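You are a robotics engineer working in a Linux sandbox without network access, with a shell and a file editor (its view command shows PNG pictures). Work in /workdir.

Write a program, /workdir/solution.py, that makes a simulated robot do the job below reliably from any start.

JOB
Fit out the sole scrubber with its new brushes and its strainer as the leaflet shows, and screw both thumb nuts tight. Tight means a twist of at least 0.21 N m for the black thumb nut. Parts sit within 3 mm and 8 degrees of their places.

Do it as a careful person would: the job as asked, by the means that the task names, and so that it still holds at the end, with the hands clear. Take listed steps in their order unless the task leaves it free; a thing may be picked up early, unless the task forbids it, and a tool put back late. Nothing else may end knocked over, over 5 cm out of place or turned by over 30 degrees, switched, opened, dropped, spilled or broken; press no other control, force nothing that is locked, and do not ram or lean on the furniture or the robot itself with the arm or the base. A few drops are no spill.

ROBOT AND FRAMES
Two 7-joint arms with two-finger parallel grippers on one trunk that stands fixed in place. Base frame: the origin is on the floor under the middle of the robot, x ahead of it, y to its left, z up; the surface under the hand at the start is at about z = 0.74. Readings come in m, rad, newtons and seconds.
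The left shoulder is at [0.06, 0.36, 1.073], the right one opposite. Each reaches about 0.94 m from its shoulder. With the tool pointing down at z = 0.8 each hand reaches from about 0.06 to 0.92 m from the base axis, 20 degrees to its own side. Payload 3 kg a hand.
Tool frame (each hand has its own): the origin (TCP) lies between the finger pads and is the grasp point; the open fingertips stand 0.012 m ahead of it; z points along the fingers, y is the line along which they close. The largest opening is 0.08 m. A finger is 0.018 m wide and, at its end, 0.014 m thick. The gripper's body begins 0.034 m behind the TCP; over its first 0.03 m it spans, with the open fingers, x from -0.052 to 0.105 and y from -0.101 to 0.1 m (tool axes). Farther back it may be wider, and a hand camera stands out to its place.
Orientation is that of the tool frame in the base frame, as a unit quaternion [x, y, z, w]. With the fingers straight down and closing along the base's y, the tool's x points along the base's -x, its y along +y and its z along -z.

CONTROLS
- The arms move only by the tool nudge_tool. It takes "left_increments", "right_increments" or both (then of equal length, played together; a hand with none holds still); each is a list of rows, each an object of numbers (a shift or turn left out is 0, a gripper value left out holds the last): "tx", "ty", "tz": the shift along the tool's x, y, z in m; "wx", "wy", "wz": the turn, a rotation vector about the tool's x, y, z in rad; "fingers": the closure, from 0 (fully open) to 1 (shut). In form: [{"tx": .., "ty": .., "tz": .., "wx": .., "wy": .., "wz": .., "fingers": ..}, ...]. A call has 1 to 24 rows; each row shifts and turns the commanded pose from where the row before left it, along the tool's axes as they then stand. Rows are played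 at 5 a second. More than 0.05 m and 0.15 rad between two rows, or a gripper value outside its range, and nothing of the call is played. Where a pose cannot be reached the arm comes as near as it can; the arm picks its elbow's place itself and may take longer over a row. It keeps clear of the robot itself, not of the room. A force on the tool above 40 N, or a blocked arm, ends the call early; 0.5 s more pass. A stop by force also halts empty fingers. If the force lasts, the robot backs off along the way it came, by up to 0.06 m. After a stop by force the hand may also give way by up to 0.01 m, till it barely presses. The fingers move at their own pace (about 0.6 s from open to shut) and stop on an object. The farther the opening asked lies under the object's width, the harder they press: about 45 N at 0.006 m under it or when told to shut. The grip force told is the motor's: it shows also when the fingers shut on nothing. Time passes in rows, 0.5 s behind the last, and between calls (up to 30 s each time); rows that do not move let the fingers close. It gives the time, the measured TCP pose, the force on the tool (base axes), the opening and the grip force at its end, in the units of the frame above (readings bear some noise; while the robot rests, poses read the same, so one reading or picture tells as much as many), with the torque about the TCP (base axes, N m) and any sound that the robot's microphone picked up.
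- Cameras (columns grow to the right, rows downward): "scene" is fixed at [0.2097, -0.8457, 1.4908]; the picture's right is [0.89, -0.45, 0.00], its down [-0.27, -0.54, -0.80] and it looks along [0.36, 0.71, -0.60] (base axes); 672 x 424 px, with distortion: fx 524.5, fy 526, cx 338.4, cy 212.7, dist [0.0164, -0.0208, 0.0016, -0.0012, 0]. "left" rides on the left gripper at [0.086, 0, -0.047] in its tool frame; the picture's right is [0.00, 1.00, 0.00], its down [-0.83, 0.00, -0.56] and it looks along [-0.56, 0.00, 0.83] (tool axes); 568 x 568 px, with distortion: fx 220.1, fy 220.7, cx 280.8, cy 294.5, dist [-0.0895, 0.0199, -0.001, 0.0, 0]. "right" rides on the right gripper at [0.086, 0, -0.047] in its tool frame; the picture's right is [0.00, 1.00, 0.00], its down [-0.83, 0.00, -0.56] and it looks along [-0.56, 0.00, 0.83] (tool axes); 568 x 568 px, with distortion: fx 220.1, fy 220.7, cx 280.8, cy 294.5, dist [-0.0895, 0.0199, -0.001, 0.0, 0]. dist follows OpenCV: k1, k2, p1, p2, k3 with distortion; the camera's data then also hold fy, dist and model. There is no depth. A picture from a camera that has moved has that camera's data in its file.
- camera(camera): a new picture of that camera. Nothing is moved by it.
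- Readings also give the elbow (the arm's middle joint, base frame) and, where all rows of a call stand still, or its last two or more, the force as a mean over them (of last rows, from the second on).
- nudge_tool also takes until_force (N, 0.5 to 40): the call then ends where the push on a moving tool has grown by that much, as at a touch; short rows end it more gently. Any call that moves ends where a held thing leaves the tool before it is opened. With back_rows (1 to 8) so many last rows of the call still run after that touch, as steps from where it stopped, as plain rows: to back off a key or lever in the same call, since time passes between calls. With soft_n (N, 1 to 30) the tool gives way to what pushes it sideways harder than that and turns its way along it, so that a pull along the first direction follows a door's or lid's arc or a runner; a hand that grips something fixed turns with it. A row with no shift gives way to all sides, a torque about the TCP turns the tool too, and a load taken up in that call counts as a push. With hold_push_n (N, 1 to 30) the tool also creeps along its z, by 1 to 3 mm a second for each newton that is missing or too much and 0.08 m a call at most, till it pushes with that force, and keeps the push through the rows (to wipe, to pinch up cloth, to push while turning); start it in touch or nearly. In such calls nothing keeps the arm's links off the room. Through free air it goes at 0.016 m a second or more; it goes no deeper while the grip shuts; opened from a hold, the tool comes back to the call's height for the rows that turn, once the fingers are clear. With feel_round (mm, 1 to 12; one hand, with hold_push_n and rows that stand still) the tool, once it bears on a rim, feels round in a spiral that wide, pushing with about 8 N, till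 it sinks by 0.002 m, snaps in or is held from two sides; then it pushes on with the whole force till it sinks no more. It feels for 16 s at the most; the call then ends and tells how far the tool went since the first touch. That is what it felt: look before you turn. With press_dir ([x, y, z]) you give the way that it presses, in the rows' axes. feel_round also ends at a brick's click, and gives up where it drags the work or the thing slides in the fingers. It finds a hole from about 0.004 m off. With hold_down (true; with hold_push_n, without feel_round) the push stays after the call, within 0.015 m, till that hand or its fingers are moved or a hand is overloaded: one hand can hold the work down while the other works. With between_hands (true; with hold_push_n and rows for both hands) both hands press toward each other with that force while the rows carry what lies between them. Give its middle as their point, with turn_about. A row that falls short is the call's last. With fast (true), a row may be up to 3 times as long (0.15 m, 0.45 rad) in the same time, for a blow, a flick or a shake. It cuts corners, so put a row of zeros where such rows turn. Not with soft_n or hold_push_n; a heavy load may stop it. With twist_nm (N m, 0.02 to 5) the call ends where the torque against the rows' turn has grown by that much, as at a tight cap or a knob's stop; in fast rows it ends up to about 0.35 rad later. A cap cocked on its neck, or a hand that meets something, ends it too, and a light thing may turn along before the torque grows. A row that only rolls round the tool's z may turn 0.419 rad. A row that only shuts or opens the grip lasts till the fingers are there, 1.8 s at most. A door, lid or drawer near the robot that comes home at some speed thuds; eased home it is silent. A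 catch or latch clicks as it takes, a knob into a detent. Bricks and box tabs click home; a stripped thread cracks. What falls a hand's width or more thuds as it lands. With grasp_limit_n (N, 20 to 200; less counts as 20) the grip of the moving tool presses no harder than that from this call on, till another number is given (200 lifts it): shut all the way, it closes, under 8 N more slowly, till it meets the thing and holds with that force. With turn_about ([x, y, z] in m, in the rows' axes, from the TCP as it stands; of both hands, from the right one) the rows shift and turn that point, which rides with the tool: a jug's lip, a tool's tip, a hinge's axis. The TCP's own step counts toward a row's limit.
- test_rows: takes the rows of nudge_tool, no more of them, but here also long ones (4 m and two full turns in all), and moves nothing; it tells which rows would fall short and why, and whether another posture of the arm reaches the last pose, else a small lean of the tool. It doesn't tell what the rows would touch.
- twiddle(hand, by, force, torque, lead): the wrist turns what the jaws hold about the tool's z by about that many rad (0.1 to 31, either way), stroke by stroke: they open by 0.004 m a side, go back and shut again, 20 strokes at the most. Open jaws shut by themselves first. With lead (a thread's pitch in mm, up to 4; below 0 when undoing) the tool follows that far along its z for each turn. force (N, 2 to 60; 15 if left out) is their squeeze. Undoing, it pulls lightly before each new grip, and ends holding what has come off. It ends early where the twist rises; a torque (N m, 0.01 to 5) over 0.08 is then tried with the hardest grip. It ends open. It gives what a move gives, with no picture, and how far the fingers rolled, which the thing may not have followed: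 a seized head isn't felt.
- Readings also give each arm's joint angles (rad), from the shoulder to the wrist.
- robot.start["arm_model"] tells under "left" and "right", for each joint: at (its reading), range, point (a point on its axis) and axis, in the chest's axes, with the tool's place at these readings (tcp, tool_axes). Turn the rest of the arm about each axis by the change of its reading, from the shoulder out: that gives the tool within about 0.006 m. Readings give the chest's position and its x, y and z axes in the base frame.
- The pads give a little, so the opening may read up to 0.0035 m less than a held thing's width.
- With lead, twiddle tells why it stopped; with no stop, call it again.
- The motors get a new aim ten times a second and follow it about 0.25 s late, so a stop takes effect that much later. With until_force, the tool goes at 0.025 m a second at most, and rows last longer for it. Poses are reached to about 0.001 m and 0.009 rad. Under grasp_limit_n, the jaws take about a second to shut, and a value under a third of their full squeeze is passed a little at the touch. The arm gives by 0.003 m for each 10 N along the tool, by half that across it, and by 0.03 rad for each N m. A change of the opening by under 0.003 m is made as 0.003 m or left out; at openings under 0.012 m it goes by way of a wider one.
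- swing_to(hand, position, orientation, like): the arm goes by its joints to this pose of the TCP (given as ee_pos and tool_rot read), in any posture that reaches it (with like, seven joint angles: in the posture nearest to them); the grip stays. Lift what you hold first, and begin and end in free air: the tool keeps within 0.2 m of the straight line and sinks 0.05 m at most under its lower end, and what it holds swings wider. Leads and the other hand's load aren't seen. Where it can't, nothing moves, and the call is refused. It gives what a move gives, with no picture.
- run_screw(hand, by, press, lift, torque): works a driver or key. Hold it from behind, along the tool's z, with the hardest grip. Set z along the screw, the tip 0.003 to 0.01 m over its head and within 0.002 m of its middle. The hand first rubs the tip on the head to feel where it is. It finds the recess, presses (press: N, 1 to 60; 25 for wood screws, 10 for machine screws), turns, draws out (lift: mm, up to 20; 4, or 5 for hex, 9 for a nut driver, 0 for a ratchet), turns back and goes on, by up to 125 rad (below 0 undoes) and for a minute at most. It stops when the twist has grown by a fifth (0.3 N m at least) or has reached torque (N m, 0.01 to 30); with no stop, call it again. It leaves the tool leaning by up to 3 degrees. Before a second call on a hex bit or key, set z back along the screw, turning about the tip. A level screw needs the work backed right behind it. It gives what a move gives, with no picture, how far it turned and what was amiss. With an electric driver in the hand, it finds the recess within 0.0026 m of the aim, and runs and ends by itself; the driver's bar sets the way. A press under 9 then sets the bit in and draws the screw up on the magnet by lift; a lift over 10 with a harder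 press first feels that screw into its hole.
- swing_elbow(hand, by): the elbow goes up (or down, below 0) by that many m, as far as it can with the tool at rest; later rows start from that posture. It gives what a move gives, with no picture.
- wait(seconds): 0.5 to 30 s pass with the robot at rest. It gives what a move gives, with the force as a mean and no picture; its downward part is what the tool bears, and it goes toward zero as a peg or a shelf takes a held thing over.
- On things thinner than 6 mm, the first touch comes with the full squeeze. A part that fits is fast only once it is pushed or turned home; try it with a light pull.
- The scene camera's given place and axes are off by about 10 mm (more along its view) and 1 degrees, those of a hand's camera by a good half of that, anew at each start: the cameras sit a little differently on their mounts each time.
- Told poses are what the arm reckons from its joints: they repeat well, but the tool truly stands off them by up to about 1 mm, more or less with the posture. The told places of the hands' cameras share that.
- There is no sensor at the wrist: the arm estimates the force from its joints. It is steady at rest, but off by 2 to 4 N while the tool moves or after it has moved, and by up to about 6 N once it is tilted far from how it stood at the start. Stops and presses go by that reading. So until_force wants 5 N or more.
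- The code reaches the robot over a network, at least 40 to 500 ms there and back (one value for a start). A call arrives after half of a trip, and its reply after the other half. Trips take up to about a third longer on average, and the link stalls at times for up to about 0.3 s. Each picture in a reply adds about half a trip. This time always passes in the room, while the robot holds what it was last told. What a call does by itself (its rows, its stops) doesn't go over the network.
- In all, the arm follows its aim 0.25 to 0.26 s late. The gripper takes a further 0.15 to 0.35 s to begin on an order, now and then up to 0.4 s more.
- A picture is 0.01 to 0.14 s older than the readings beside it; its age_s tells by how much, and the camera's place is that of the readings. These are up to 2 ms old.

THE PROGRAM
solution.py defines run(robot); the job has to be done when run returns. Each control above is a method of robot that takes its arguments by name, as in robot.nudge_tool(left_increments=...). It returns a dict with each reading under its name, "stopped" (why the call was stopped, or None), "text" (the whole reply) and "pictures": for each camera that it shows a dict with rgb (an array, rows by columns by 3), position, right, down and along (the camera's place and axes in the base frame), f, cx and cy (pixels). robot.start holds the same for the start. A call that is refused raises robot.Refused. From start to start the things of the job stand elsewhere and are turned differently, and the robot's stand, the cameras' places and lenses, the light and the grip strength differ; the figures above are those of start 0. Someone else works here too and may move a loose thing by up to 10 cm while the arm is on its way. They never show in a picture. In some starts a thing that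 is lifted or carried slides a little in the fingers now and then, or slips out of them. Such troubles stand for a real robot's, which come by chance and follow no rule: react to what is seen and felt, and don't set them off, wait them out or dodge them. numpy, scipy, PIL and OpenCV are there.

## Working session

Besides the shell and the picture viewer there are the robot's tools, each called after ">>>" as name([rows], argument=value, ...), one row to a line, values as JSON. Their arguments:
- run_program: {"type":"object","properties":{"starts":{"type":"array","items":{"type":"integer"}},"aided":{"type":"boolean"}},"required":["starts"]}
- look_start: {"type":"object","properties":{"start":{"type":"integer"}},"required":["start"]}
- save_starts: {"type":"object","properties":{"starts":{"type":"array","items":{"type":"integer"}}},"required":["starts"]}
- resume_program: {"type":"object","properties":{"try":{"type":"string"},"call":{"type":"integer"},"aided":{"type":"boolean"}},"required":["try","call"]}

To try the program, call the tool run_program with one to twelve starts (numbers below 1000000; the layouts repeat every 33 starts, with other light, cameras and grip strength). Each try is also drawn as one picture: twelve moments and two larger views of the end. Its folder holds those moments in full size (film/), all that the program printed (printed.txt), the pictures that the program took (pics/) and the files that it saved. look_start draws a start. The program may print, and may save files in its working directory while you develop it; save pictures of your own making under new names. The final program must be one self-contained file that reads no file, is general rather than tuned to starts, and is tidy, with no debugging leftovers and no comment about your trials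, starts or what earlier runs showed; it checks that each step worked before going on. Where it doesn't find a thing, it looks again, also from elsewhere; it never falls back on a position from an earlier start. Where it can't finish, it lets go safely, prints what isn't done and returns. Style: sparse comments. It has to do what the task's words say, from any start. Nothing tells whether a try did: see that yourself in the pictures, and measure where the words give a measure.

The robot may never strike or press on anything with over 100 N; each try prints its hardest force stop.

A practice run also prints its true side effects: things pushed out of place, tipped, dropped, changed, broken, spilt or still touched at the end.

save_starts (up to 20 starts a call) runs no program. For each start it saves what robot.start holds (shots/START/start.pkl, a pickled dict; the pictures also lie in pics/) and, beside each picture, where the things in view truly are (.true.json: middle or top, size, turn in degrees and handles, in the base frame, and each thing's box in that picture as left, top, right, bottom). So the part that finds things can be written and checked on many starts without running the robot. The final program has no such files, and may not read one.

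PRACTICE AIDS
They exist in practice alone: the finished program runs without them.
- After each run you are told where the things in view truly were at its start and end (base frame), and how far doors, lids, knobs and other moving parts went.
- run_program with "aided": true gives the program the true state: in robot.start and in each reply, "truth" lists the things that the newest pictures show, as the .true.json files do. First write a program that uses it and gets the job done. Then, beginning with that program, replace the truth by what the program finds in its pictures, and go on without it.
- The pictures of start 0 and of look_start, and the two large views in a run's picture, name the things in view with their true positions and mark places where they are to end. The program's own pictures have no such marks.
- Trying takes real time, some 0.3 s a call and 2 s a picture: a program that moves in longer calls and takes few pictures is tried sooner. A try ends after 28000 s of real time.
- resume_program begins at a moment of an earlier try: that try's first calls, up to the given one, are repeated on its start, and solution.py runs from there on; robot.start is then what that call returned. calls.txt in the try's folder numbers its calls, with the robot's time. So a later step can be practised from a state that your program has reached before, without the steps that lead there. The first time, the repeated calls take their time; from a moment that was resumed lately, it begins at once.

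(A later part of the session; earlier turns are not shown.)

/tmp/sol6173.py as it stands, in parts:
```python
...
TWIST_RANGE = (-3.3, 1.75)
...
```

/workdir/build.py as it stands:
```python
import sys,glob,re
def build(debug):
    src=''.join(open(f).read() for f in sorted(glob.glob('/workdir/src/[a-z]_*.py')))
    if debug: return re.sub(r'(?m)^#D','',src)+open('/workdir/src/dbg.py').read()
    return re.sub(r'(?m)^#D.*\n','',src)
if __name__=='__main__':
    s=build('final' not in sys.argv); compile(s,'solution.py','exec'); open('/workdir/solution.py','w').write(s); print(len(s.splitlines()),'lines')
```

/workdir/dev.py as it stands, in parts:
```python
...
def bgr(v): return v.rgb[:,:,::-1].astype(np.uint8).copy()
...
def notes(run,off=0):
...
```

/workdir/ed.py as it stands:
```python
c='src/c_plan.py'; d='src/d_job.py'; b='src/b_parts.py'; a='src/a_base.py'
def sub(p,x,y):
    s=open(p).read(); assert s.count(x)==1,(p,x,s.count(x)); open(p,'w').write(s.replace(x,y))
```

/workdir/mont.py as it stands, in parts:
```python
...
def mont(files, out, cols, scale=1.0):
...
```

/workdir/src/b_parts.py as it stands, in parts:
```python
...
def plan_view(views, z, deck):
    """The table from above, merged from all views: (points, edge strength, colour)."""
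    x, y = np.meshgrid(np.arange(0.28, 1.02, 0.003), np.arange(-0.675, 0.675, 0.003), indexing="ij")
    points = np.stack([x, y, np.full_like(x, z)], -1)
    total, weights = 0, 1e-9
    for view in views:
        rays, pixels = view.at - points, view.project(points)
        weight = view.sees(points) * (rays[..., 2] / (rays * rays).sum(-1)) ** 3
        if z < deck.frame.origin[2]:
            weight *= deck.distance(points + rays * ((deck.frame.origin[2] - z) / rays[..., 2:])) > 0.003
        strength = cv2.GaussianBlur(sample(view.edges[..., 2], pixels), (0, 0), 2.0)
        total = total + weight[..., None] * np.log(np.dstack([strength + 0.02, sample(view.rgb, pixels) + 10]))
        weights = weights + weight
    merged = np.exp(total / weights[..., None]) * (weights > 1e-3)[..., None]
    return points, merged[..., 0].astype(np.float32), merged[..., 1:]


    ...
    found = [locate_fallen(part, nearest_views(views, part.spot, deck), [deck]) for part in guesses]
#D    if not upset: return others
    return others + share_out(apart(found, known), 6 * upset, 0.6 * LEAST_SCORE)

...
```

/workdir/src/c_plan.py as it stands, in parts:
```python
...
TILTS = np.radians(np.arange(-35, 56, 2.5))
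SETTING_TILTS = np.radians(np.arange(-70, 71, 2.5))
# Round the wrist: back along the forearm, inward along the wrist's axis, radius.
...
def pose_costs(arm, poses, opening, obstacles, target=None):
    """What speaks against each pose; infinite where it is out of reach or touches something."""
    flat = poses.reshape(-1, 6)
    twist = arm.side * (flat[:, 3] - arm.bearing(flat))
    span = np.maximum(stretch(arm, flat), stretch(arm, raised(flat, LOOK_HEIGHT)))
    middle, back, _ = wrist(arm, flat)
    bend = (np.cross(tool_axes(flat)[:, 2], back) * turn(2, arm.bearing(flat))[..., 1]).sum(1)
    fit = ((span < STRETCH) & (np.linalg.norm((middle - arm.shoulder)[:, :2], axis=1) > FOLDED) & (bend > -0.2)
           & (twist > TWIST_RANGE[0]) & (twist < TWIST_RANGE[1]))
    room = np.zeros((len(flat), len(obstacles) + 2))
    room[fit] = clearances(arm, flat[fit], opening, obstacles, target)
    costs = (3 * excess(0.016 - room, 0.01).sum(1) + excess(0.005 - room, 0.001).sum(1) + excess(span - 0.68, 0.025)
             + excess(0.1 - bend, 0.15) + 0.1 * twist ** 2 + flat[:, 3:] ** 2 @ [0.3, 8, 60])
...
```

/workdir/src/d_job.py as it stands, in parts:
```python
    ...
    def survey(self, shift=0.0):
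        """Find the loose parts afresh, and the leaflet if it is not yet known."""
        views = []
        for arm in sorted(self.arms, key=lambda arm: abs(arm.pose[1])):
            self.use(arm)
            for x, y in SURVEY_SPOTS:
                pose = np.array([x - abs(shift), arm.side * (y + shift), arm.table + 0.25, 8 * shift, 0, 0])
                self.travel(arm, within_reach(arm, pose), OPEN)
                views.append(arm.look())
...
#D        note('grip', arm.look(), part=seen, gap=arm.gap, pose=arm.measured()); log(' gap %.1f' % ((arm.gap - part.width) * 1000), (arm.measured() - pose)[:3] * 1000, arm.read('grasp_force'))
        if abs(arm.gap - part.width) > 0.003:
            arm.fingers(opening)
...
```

```bash
cd /workdir && python ev.py 027 2>&1 | cut -c1-420; ls runs | tail -8
```

```text
== runs/027_start11 Stopped: a thumb nut could not be fitted: the hands cannot get at it. Not fitted: thumb nut
77 strainer r1 (0.81,-0.07) y30 t-10>-10 r0 thud TIPPED i i i i i i S19/19 
176 red strip brush l1 (0.69,0.27) y82 t10>10 r0 thud TIPPED i []0:.41,94:.25,94:.33,180:.51 S18/18 
264 red strip brush l12 (0.60,0.29) y41 t10>-70 r0 STAGE SHORT [0.561, 0.45, 0.942, -0.011, -1.215, 0.005] [0.561, 0.45, 0.866,; TRAVEL the arm fell short [0.559, 0.45, 0.939, 0.015, -1.203, -0.008] ; MISHAP the hand did not get there; []0:.40,94:.23,94:.33,180:.49 S17/17 
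330 red strip brush l13 (0.60,0.29) y41 t30>-55 r16 STAGE 
346 red strip brush l10 (0.57,0.45) y-14 t35>-45 r0 STAGE i S17/17 
461 splash disc r0 (0.56,0.18) y30 t0>0 r0 SHORT [0.567, 0.182, 0.853, 0.516, 0.004, -0.009] [0.565, 0.184, 0.857; 
489 black ring l0 (0.52,0.32) y0 t0>0 r0 TIPPED [180]0:.39,89:.25 i S14/14 
602 spacer l0 (0.80,0.18) y20 t0>0 r0 thud TIPPED i i i i S12/12 
725 blue ring r0 (0.60,-0.44) y0 t0>0 r0 thud TIPPED i i i [180]0:.46,89:.25 S10/10 
927 white ring r0 (0.37,0.25) y20 t0>0 r0 thud TIPPED i i i S5/5 
1008 clamp flange r0 (0.48,-0.24) y0 t0>0 r0 thud TIPPED i i i [180]0:.25,89:.20,180:.45 S4/4 
1099 clamp flange r101 (0.64,-0.22) y70 t-35>70 r8 STAGE gap-2.8 STOP stopped in row 1 (right hand): the held thing left the tool; the ; TRAVEL stopped in row 1 (right hand): the held thing left the tool; th; MISHAP it slipped from the fingers; i i [180]0:.21,89:.20,180:.40 i S3/3 
1164 clamp flange r101 (0.63,-0.24) y70 t-35>70 r8 STAGE gap-40.0 MISHAP the fingers did not close on it; [180]0:.25,89:.17,180:.47 S3/3 
1221 clamp flange r102 (0.62,-0.23) y80 t-35>70 r8 STAGE gap-2.8 STOP stopped in row 5 (right hand): the held thing left the tool; the ; TRAVEL stopped in row 5 (right hand): the held thing left the tool; th; MISHAP it slipped from the fingers; i i i S3/3 
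1306 thumb nut l0 (0.70,0.34) y0 t0>0 r0 thud TIPPED i i i S2/2 
1398 thumb nut l1 (0.63,0.15) y-80 t0>0 r0 thud TIPPED i [90]0:.21,89:.37,180:.19 S1/1 MISHAP the hands cannot get at it; []0:.24,89:.37,180:.19 S1/1 MISHAP the hands cannot get at it; []0:.22,89:.36,180:.19 i S1/1 MISHAP the hands cannot get at it;
== runs/027_start13 
77 strainer l2 (0.88,0.23) y-20 t-20>-20 r0 thud TIPPED i i i i i S19/19 
194 red strip brush l19 (0.76,0.03) y-70 t-15>-15 r0 thud TIPPED [94]0:.28,94:.31,94:.48,180:.26 S17/17 
252 red strip brush l10 (0.77,0.02) y-34 t-5>70 r-8 STAGE SHORT [0.444, -0.295, 0.98, -2.724, 1.091, -0.016] [0.405, -0.331, 0.8; TRAVEL the arm fell short [0.424, -0.211, 1.024, -2.257, 0.936, 0.01] ; MISHAP the hand did not get there; [94]0:.28,94:.31,94:.48,180:.27 S17/17 
317 red strip brush l10 (0.77,0.02) y-36 t-5>70 r-8 STAGE gap-33.6 MISHAP the fingers did not close on it; [94]0:.28,94:.36,94:.56,180:.27 S17/17 
373 red strip brush l7 (0.79,0.08) y-38 t-23>63 r-8 STAGE 
390 red strip brush l14 (0.78,0.51) y-163 t-15>67 r0 STAGE SHORT [0.735, 0.514, 0.979, -0.268, 0.537, 0.01] [0.766, 0.534, 0.814,; i S17/17 
482 splash disc r0 (0.76,-0.41) y0 t0>0 r0 thud TIPPED i i S16/16 
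621 black ring r0 (0.58,0.18) y30 t0>0 r0 thud TIPPED [180]0:.44,89:.23 S13/13 
727 spacer l0 (0.53,0.34) y0 t0>0 r0 TIPPED i i i S11/11 
827 blue ring l0 (0.71,0.27) y0 t0>0 r0 thud TIPPED i i i i S10/10 
1047 clamp flange r0 (0.45,-0.20) y10 t0>0 r0 thud TIPPED [180]0:.23,89:.16,180:.43 i i i S4/4 
1137 clamp flange l101 (0.45,-0.12) y-10 t-35>70 r-8 STAGE gap-3.3 MISHAP the fingers did not close on it; i i [180]0:.24,89:.18,180:.43 S3/3 
1198 clamp flange l101 (0.45,-0.12) y-10 t-35>70 r-8 STAGE gap-3.0 MISHAP the fingers did not close on it; [180]0:.21,89:.17,180:.40 i S3/3 
1256 clamp flange l101 (0.45,-0.12) y-10 t-35>70 r-8 STAGE gap-2.7 i i i S3/3 
1369 thumb nut l0 (0.73,0.10) y-10 t10>10 r0 STAGE 
1385 thumb nut l0 (0.77,0.12) y0 t0>0 r0 thud TIPPED []0:.34,89:.40,180:.20 S1/1 
1442 thumb nut l7 (0.76,0.20) y-84 t-30>50 r0 STAGE i S1/1
== runs/027_start14 Stopped: a strainer could not be fitted: none is to be seen. Not fitted: strainer, red strip brush, red strip brush, splash disc, splash disc, black ring, black ring, spacer, spacer, blue ring, blue ring, spacer, spacer, white ring, white ring, clamp flange, clamp flange, thumb nut, thumb nut
77 strainer l0 (0.46,0.11) y-10 t0>0 r0 thud thud TIPPED i i i S18/19 MISHAP none is to be seen; i i i i S18/19 MISHAP none is to be seen; i i i S18/19 MISHAP none is to be seen;
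== runs/027_start16 Stopped: a thumb nut could not be fitted: none is to be seen. Not fitted: thumb nut
77 strainer r3 (0.81,-0.00) y40 t-10>-10 r0 thud TIPPED i i i i i i S19/19 
176 red strip brush l1 (0.63,0.23) y-16 t10>10 r0 thud TIPPED [94]0:.26,94:.19,94:.49,180:.21 i S18/18 
264 red strip brush l5 (0.46,0.20) y-9 t-23>63 r0 STAGE 
280 red strip brush l9 (0.59,0.28) y-96 t-30>60 r0 STAGE i i S17/17 
350 red strip brush l13 (0.62,0.28) y20 t10>10 r0 TIPPED i S17/17 
433 splash disc r0 (0.79,-0.32) y0 t0>0 r0 thud TIPPED i i S16/16 
521 splash disc r0 (0.79,-0.17) y0 t0>0 r0 thud TIPPED i S15/15 
628 black ring r0 (0.59,-0.20) y60 t0>0 r0 thud TIPPED [8]0:.28,89:.14 S13/13 
787 blue ring r0 (0.41,-0.40) y20 t-5>-5 r0 peck 
890 white ring l0 (0.41,-0.03) y-10 t0>0 r0 thud TIPPED [180]0:.42,89:.32 i i S5/5 
1023 thumb nut r0 (0.48,-0.16) y0 t0>0 r0 thud thud TIPPED i i i S1/2 
1084 thumb nut l0 (0.86,0.29) y-10 t-10>-10 r0 STAGE 
1101 thumb nut l0 (0.77,0.30) y0 t0>0 r0 MISHAP none is to be seen; i i S0/1 MISHAP none is to be seen; S0/1 MISHAP none is to be seen;
== runs/027_start17 Stopped: a splash disc could not be fitted: the fingers did not close on it. Not fitted: splash disc, black ring, black ring, spacer, spacer, blue ring, blue ring, spacer, spacer, white ring, white ring, clamp flange, clamp flange, thumb nut, thumb nut
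77 strainer l0 (0.61,0.31) y-50 t-5>-5 r0 thud TIPPED i i i i i S19/19 
200 red strip brush r17 (0.73,-0.05) y13 t-20>-20 r0 thud TIPPED i S17/17 
280 splash disc r0 (0.48,-0.07) y10 t0>0 r0 thud TIPPED i i S16/16 
369 splash disc l0 (0.47,0.02) y-10 t-5>-5 r0 thud TIPPED [180]0:.24,180:.55 S15/15 
430 splash disc l92 (0.44,-0.03) y-10 t-35>70 r0 STAGE gap-3.5 MISHAP the fingers did not close on it; [180]0:.26,180:.50 S15/15 
486 splash disc l92 (0.44,-0.02) y-10 t-35>70 r0 STAGE gap-3.5 MISHAP the fingers did not close on it; [180]0:.27,180:.57 S15/15 
544 splash disc l92 (0.44,-0.02) y-10 t-35>70 r0 STAGE gap-3.5 MISHAP the fingers did not close on it; [180]0:.26,180:.57 S15/15 
600 splash disc l92 (0.44,-0.02) y-10 t-35>70 r0 STAGE gap-3.5 MISHAP the fingers did not close on it; []0:.25,180:.57 S15/15 
658 splash disc l92 (0.44,-0.02) y-10 t-35>70 r0 STAGE gap-56.0 MISHAP the fingers did not close on it; [180]0:.27,180:.57 S15/15 
714 splash disc l92 (0.39,-0.10) y-10 t-35>70 r0 STAGE gap-3.5 MISHAP the fingers did not close on it; [180]0:.27,180:.60 S15/15 
773 splash disc l92 (0.39,-0.10) y-10 t-35>70 r0 STAGE gap-3.5 MISHAP the fingers did not close on it;
== runs/027_start18 Stopped: a red strip brush could not be fitted: none is to be seen. Not fitted: red strip brush, splash disc, splash disc, black ring, black ring, spacer, spacer, blue ring, blue ring, spacer, spacer, white ring, white ring, clamp flange, clamp flange, thumb nut, thumb nut
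77 strainer r0 (0.80,-0.11) y20 t-5>-5 r0 thud TIPPED i i i i i i S19/19 
175 red strip brush r1 (0.43,0.21) y63 t10>10 r0 thud TIPPED i S17/18 
232 red strip brush r2 (0.78,-0.27) y-16 t-20>-20 r0 MISHAP none is to be seen; S16/17 MISHAP none is to be seen; S16/17 MISHAP none is to be seen;
026_start7
026_start8
027_start11
027_start13
027_start14
027_start16
027_start17
027_start18
```

```bash
cd /workdir && ls runs/027_start14 runs/027_start14/film; grep -n "" runs/027_start14/log.txt | sed -n 1,30p | cut -c1-200; cat mont.py
```

```text
runs/027_start14:
calls.txt
film
film.png
log.txt
notes.pkl
pics
printed.txt
solution.py

runs/027_start14/film:
00_0s.png
01_19s.png
02_47s.png
03_70s.png
04_91s.png
05_110s.png
06_149s.png
07_176s.png
08_252s.png
09_296s.png
10_399s.png
11_462s.png
1:20 cal left [4.0, -1.2, 8.2, 13.0, 6.0, -2.2] [0.614, 0.151, 0.79] 0.0034 True
2:40 cal right [-1.0, -1.6, 7.4, 0.6, -3.2, -0.9] [0.615, 0.149, 0.79] -0.001 True
3:77 survey 19 of 19
4:77 strainer left 0.0 [0.456, 0.112, 0.764, -0.175, 0.0, 0.0] [0.556, 0.151, 0.801, -0.175, 0.0, 0.0] Place
5:80  look 0.41 [-0.4, 0.7] q [-0.4, 0.2, 0.9, 2.5, -0.4, 0.5, 0.7] w 24
6:85  gap -0.1 [-0.1, -0.2, 1.12] 21.3
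7:89   SOUND heard: thud, thud
8:90   SOUND heard: thud
9:90 TIPPED strainer
10:90  MISHAP injected
11:90   unwind [-0.456, -0.028, 1.019, 2.494, 0.035, 0.663, 0.361]
12:136  inspect strainer [726.3, 225.1] 2 0:0.00 89:0.10 115:0.08 180:0.00 true []
13:136  inspect strainer [1033.5, 403.6] 0 0:0.00 89:0.00 115:0.00 180:0.00 true []
14:142  inspect strainer [728.0, 107.0] 2 0:0.00 89:0.07 115:0.12 180:0.00 true []
15:142 survey 18 of 19
16:142  MISHAP none is to be seen
17:179  inspect strainer [1017.2, 417.8] 0 0:0.00 89:0.00 115:0.00 180:0.00 true []
18:179  inspect strainer [988.1, 384.9] 0 0:0.00 89:0.00 115:0.00 180:0.00 true []
19:179  inspect strainer [1031.1, 456.2] 0 0:0.00 89:0.00 115:0.00 180:0.00 true []
20:186  inspect strainer [723.0, 119.2] 2 0:0.00 89:0.05 115:0.18 180:0.00 true []
21:186 survey 18 of 19
22:186  MISHAP none is to be seen
23:223  inspect strainer [1035.0, -83.1] 0 0:0.00 89:0.00 115:0.00 180:0.00 true []
24:223  inspect strainer [973.9, 384.2] 0 0:0.00 89:0.00 115:0.00 180:0.00 true []
25:226   unwind [-2.367, -1.286, 2.349, 0.881, 0.873, 0.97, -0.223]
26:232  inspect strainer [830.8, -32.8] 2 0:0.00 89:0.00 115:0.10 180:0.00 true []
27:232 survey 18 of 19
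28:232  MISHAP none is to be seen
import sys, cv2, numpy as np
def mont(files, out, cols, scale=1.0):
    ims=[cv2.imread(f) if isinstance(f,str) else f for f in files]
    ims=[cv2.resize(i,None,fx=scale,fy=scale,interpolation=cv2.INTER_CUBIC if scale>1 else cv2.INTER_AREA) for i in ims]
    h=max(i.shape[0] for i in ims); w=max(i.shape[1] for i in ims)
    rows=(len(ims)+cols-1)//cols
    M=np.zeros((rows*h,cols*w,3),np.uint8)
    for k,i in enumerate(ims):
        M[k//cols*h:k//cols*h+i.shape[0],k%cols*w:k%cols*w+i.shape[1]]=i
    cv2.imwrite(out,M)
if __name__=='__main__':
    mont(sys.argv[4:],sys.argv[1],int(sys.argv[2]),float(sys.argv[3]))
```

View /workdir/runs/027_start14/film/11_462s.png

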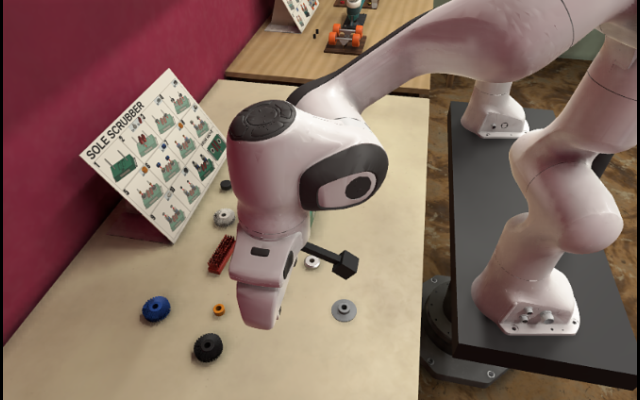

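```bash
cd /workdir && cat > t20.py <<'E'
from dev import *
ns=notes('027_start14')
sv=[n for n in ns if n['label']=='sv'][12:24]
mont([bgr(n.v) for n in sv],'v/a.png',4,0.75)
E
python t20.py
```

```text
(no output)
```

View /workdir/v/a.png

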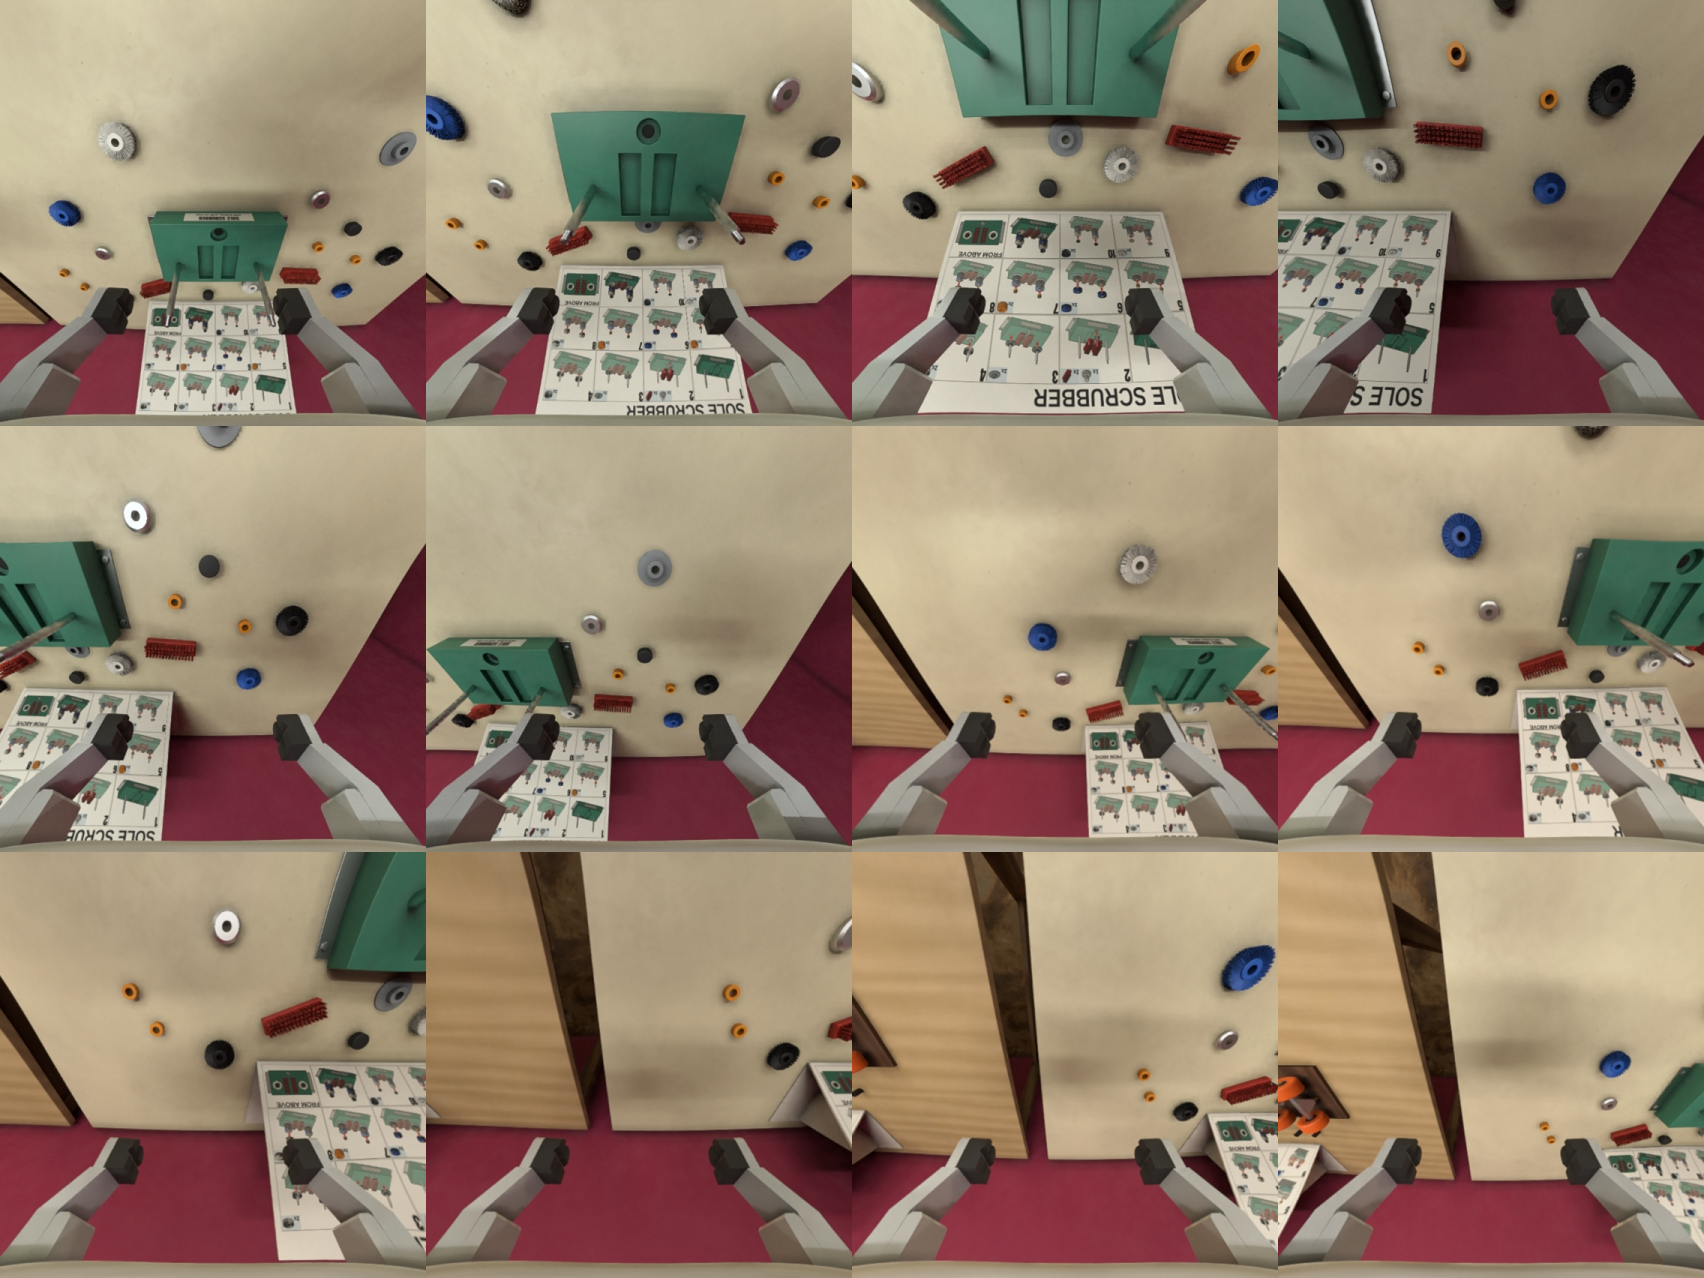

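```bash
cd /workdir && cat > p1.py <<'E'
from ed import *
sub(d,'''        if abs(arm.gap - part.width) > 0.003:''','''        if abs(arm.gap - part.width) > (0.003 if plan.place else 0.006):''')
sub(c,'np.arange(-70, 71, 2.5)','np.arange(-55, 71, 2.5)')
sub(c,'''           & (twist > TWIST_RANGE[0]) & (twist < TWIST_RANGE[1]))''','''           & (twist > TWIST_RANGE[0]) & (twist < TWIST_RANGE[1]) & (np.abs(twist * flat[:, 4]) < 1.6))''')
sub(b,'np.arange(0.28, 1.02, 0.003)','np.arange(0.23, 1.02, 0.003)')
sub(d,'x - abs(shift), arm.side','x - 2 * abs(shift), arm.side')
sub(b,'''#D    if not upset: return others
''','')
E
python p1.py; cat t13.py; cat t4.py | head -30
```

```text
# dry run of the whole plan on all true layouts
from t11 import *
from sim import dry
for s in (map(int,sys.argv[1:]) if sys.argv[1:] else range(33)):
    J=job(s); have=[p.kind for p in J.loose]
    for k in set(S.KIT):
        for i in range(S.KIT.count(k)-have.count(k)):
            J.loose.append(S.resting(k,np.array([0.42+0.08*i,0.6 if k is S.NUT else -0.62,0.74])))
    dry(J,s)
from dev import *
import time
for s in map(int,sys.argv[1:]):
    D=data(f'runs/008_start{s}'); t0=time.time()
    V=[v for n in('left','right') for v in D[n]['survey']]
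    body=S.Frame(*D['right']['body']); deck=S.Solid(0,-0.05,0,S.BODY_HALF,body)
    L=S.find_leaflet(V,body); t1=time.time()
    P=S.find_parts(V,S.KIT,[],[],deck,L)
    print(s,'leaf',L.frame.origin-body.origin,round(L.frame.yaw,3),'n',len(P),'t %.1f %.1f'%(t1-t0,time.time()-t1),end=' ')
    worst=0;wy=0
    for t in truth(s):
        d,p=min(((np.linalg.norm(p.frame.origin[:2]-t['centre'][:2]),p) for p in P if p.kind is NM[t['name']]),key=lambda x:x[0])
        worst=max(worst,d)
        if p.kind is S.STRIP: wy=max(wy,abs(S.wrap(p.frame.yaw-np.radians(t['yaw']-90),np.pi)))
        if d>0.004: print('BAD',t['name'],t['centre'],d)
    print('strips',[np.round(min((p.frame.to_local(t['centre']) for p in P if p.kind is S.STRIP),key=np.linalg.norm)[:2]*1000,1) for t in truth(s) if 'strip' in t['name']],end=' ')
    print('worst %.1f mm %.3f'%(worst*1000,wy))
    used=[];rest=[];marg=[]
    for sp in S.DEBUG['spots']:
        u=[(sc,p) for sc,p in sp.values() if p in P]
        if u:
            used.append((round(u[0][0],2),u[0][1].kind.name)); o=max([(sc,p.kind.name) for sc,p in sp.values() if p not in P]+[(0,'')]); marg.append((round(u[0][0]-o[0],2),u[0][1].kind.name,o[1]))
        else: sc,p=next(iter(sp.values())); rest.append((round(sc,2),p.kind.name,*np.round(p.frame.origin[:2],2)))
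    f=lambda l:'; '.join(' '.join(map(str,x)) for x in l)
    print('   low',f(sorted(used)[:3]),'| margin',f(sorted(marg)[:2]),'| false',f(sorted(rest)[::-1][:2]))
```

```bash
cd /workdir && nproc; (timeout 500 python t13.py 2>&1 | cut -c1-170) ; timeout 60 python t4.py 9 | cut -c1-250; python build.py
```

```text
2
0 t6/1 
1 t7/1 STAGE thumb nut l c0 y10 t0 r0
2 t5/1 STAGE red strip brush r c0 y53 t0 r0; STAGE thumb nut l c0 y10 t0 r0
3 t4/1 red strip brush l c19 y-33 t5 r0
4 t4/1 
5 t5/1 
6 t5/1 STAGE thumb nut l c0 y10 t0 r0
7 t4/1 
8 t4/1 
9 t4/1 clamp flange r c15 y20 t-30 r0
10 t4/1 STAGE spacer r c5 y20 t-12 r8
11 t5/1 
12 t4/1 
13 t4/1 red strip brush l c19 y-70 t-20 r0
14 t4/1 red strip brush r c20 y-67 t5 r0
15 t4/1 
16 t4/1 
17 t4/1 
18 t5/1 STAGE white ring l c4 y30 t7 r-8
19 t5/1 STAGE red strip brush l c0 y-53 t-2 r0
20 t6/1 STAGE blue ring l c11 y-50 t-28 r-8; STAGE thumb nut l c0 y10 t0 r0
21 t4/1 STAGE red strip brush l c5 y-96 t5 r8
22 t4/1 
23 t4/1 
24 t4/1 STAGE red strip brush l c8 y-80 t-15 r8
25 t4/1 
26 t4/1 
27 t5/1 
28 t4/1 
29 t4/1 
30 t4/1 
31 t5/1 STAGE spacer r c8 y10 t-12 r8
32 t5/1 STAGE red strip brush l c4 y80 t10 r-8
1337 linesTraceback (most recent call last):
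  File "/workdir/t4.py", line 4, in <module>
    D=data(f'runs/008_start{s}'); t0=time.time()
  File "/workdir/dev.py", line 11, in data
    D=pickle.load(open(run+'/data.pkl','rb'))
                  ~~~~^^^^^^^^^^^^^^^^^^^^^^
FileNotFoundError: [Errno 2] No such file or directory: 'runs/008_start9/data.pkl'
```

```bash
cd /workdir && ls -d runs/008*; df -h /workdir | tail -1; du -sh runs; timeout 400 python t4.py $(ls -d runs/008* | sed 's/.*start//' | head -4) | cut -c1-250
```

```text
runs/008_start0
runs/008_start10
runs/008_start12
runs/008_start15
runs/008_start20
runs/008_start26
runs/008_start27
runs/008_start29
runs/008_start3
runs/008_start31
/dev/vda        252G  4.9G   77G   7% /
3.4G	runs
0 leaf [ 0.244 -0.01  -0.05 ] -0.091 n 19 t 0.8 8.3 strips [array([ 0.4, -1.4]), array([-0. ,  1.4])] worst 1.5 mm 0.008
   low  | margin  | false 
10 leaf [ 0.256  0.004 -0.05 ] -0.007 n 19 t 0.8 7.3 strips [array([-1. , -0.7]), array([0.2, 0.3])] worst 1.7 mm 0.007
   low  | margin  | false 
12 leaf [ 0.233 -0.017 -0.05 ] 0.0 n 19 t 0.8 8.1 strips [array([1.3, 0.2]), array([-0.7, -0.4])] worst 3.6 mm 0.010
   low  | margin  | false 
15 leaf [ 0.25 -0.   -0.05] -0.001 n 19 t 0.8 7.1 strips [array([ 1.3, -1.5]), array([-0., -0.])] worst 2.2 mm 0.008
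   low  | margin  | false 
```

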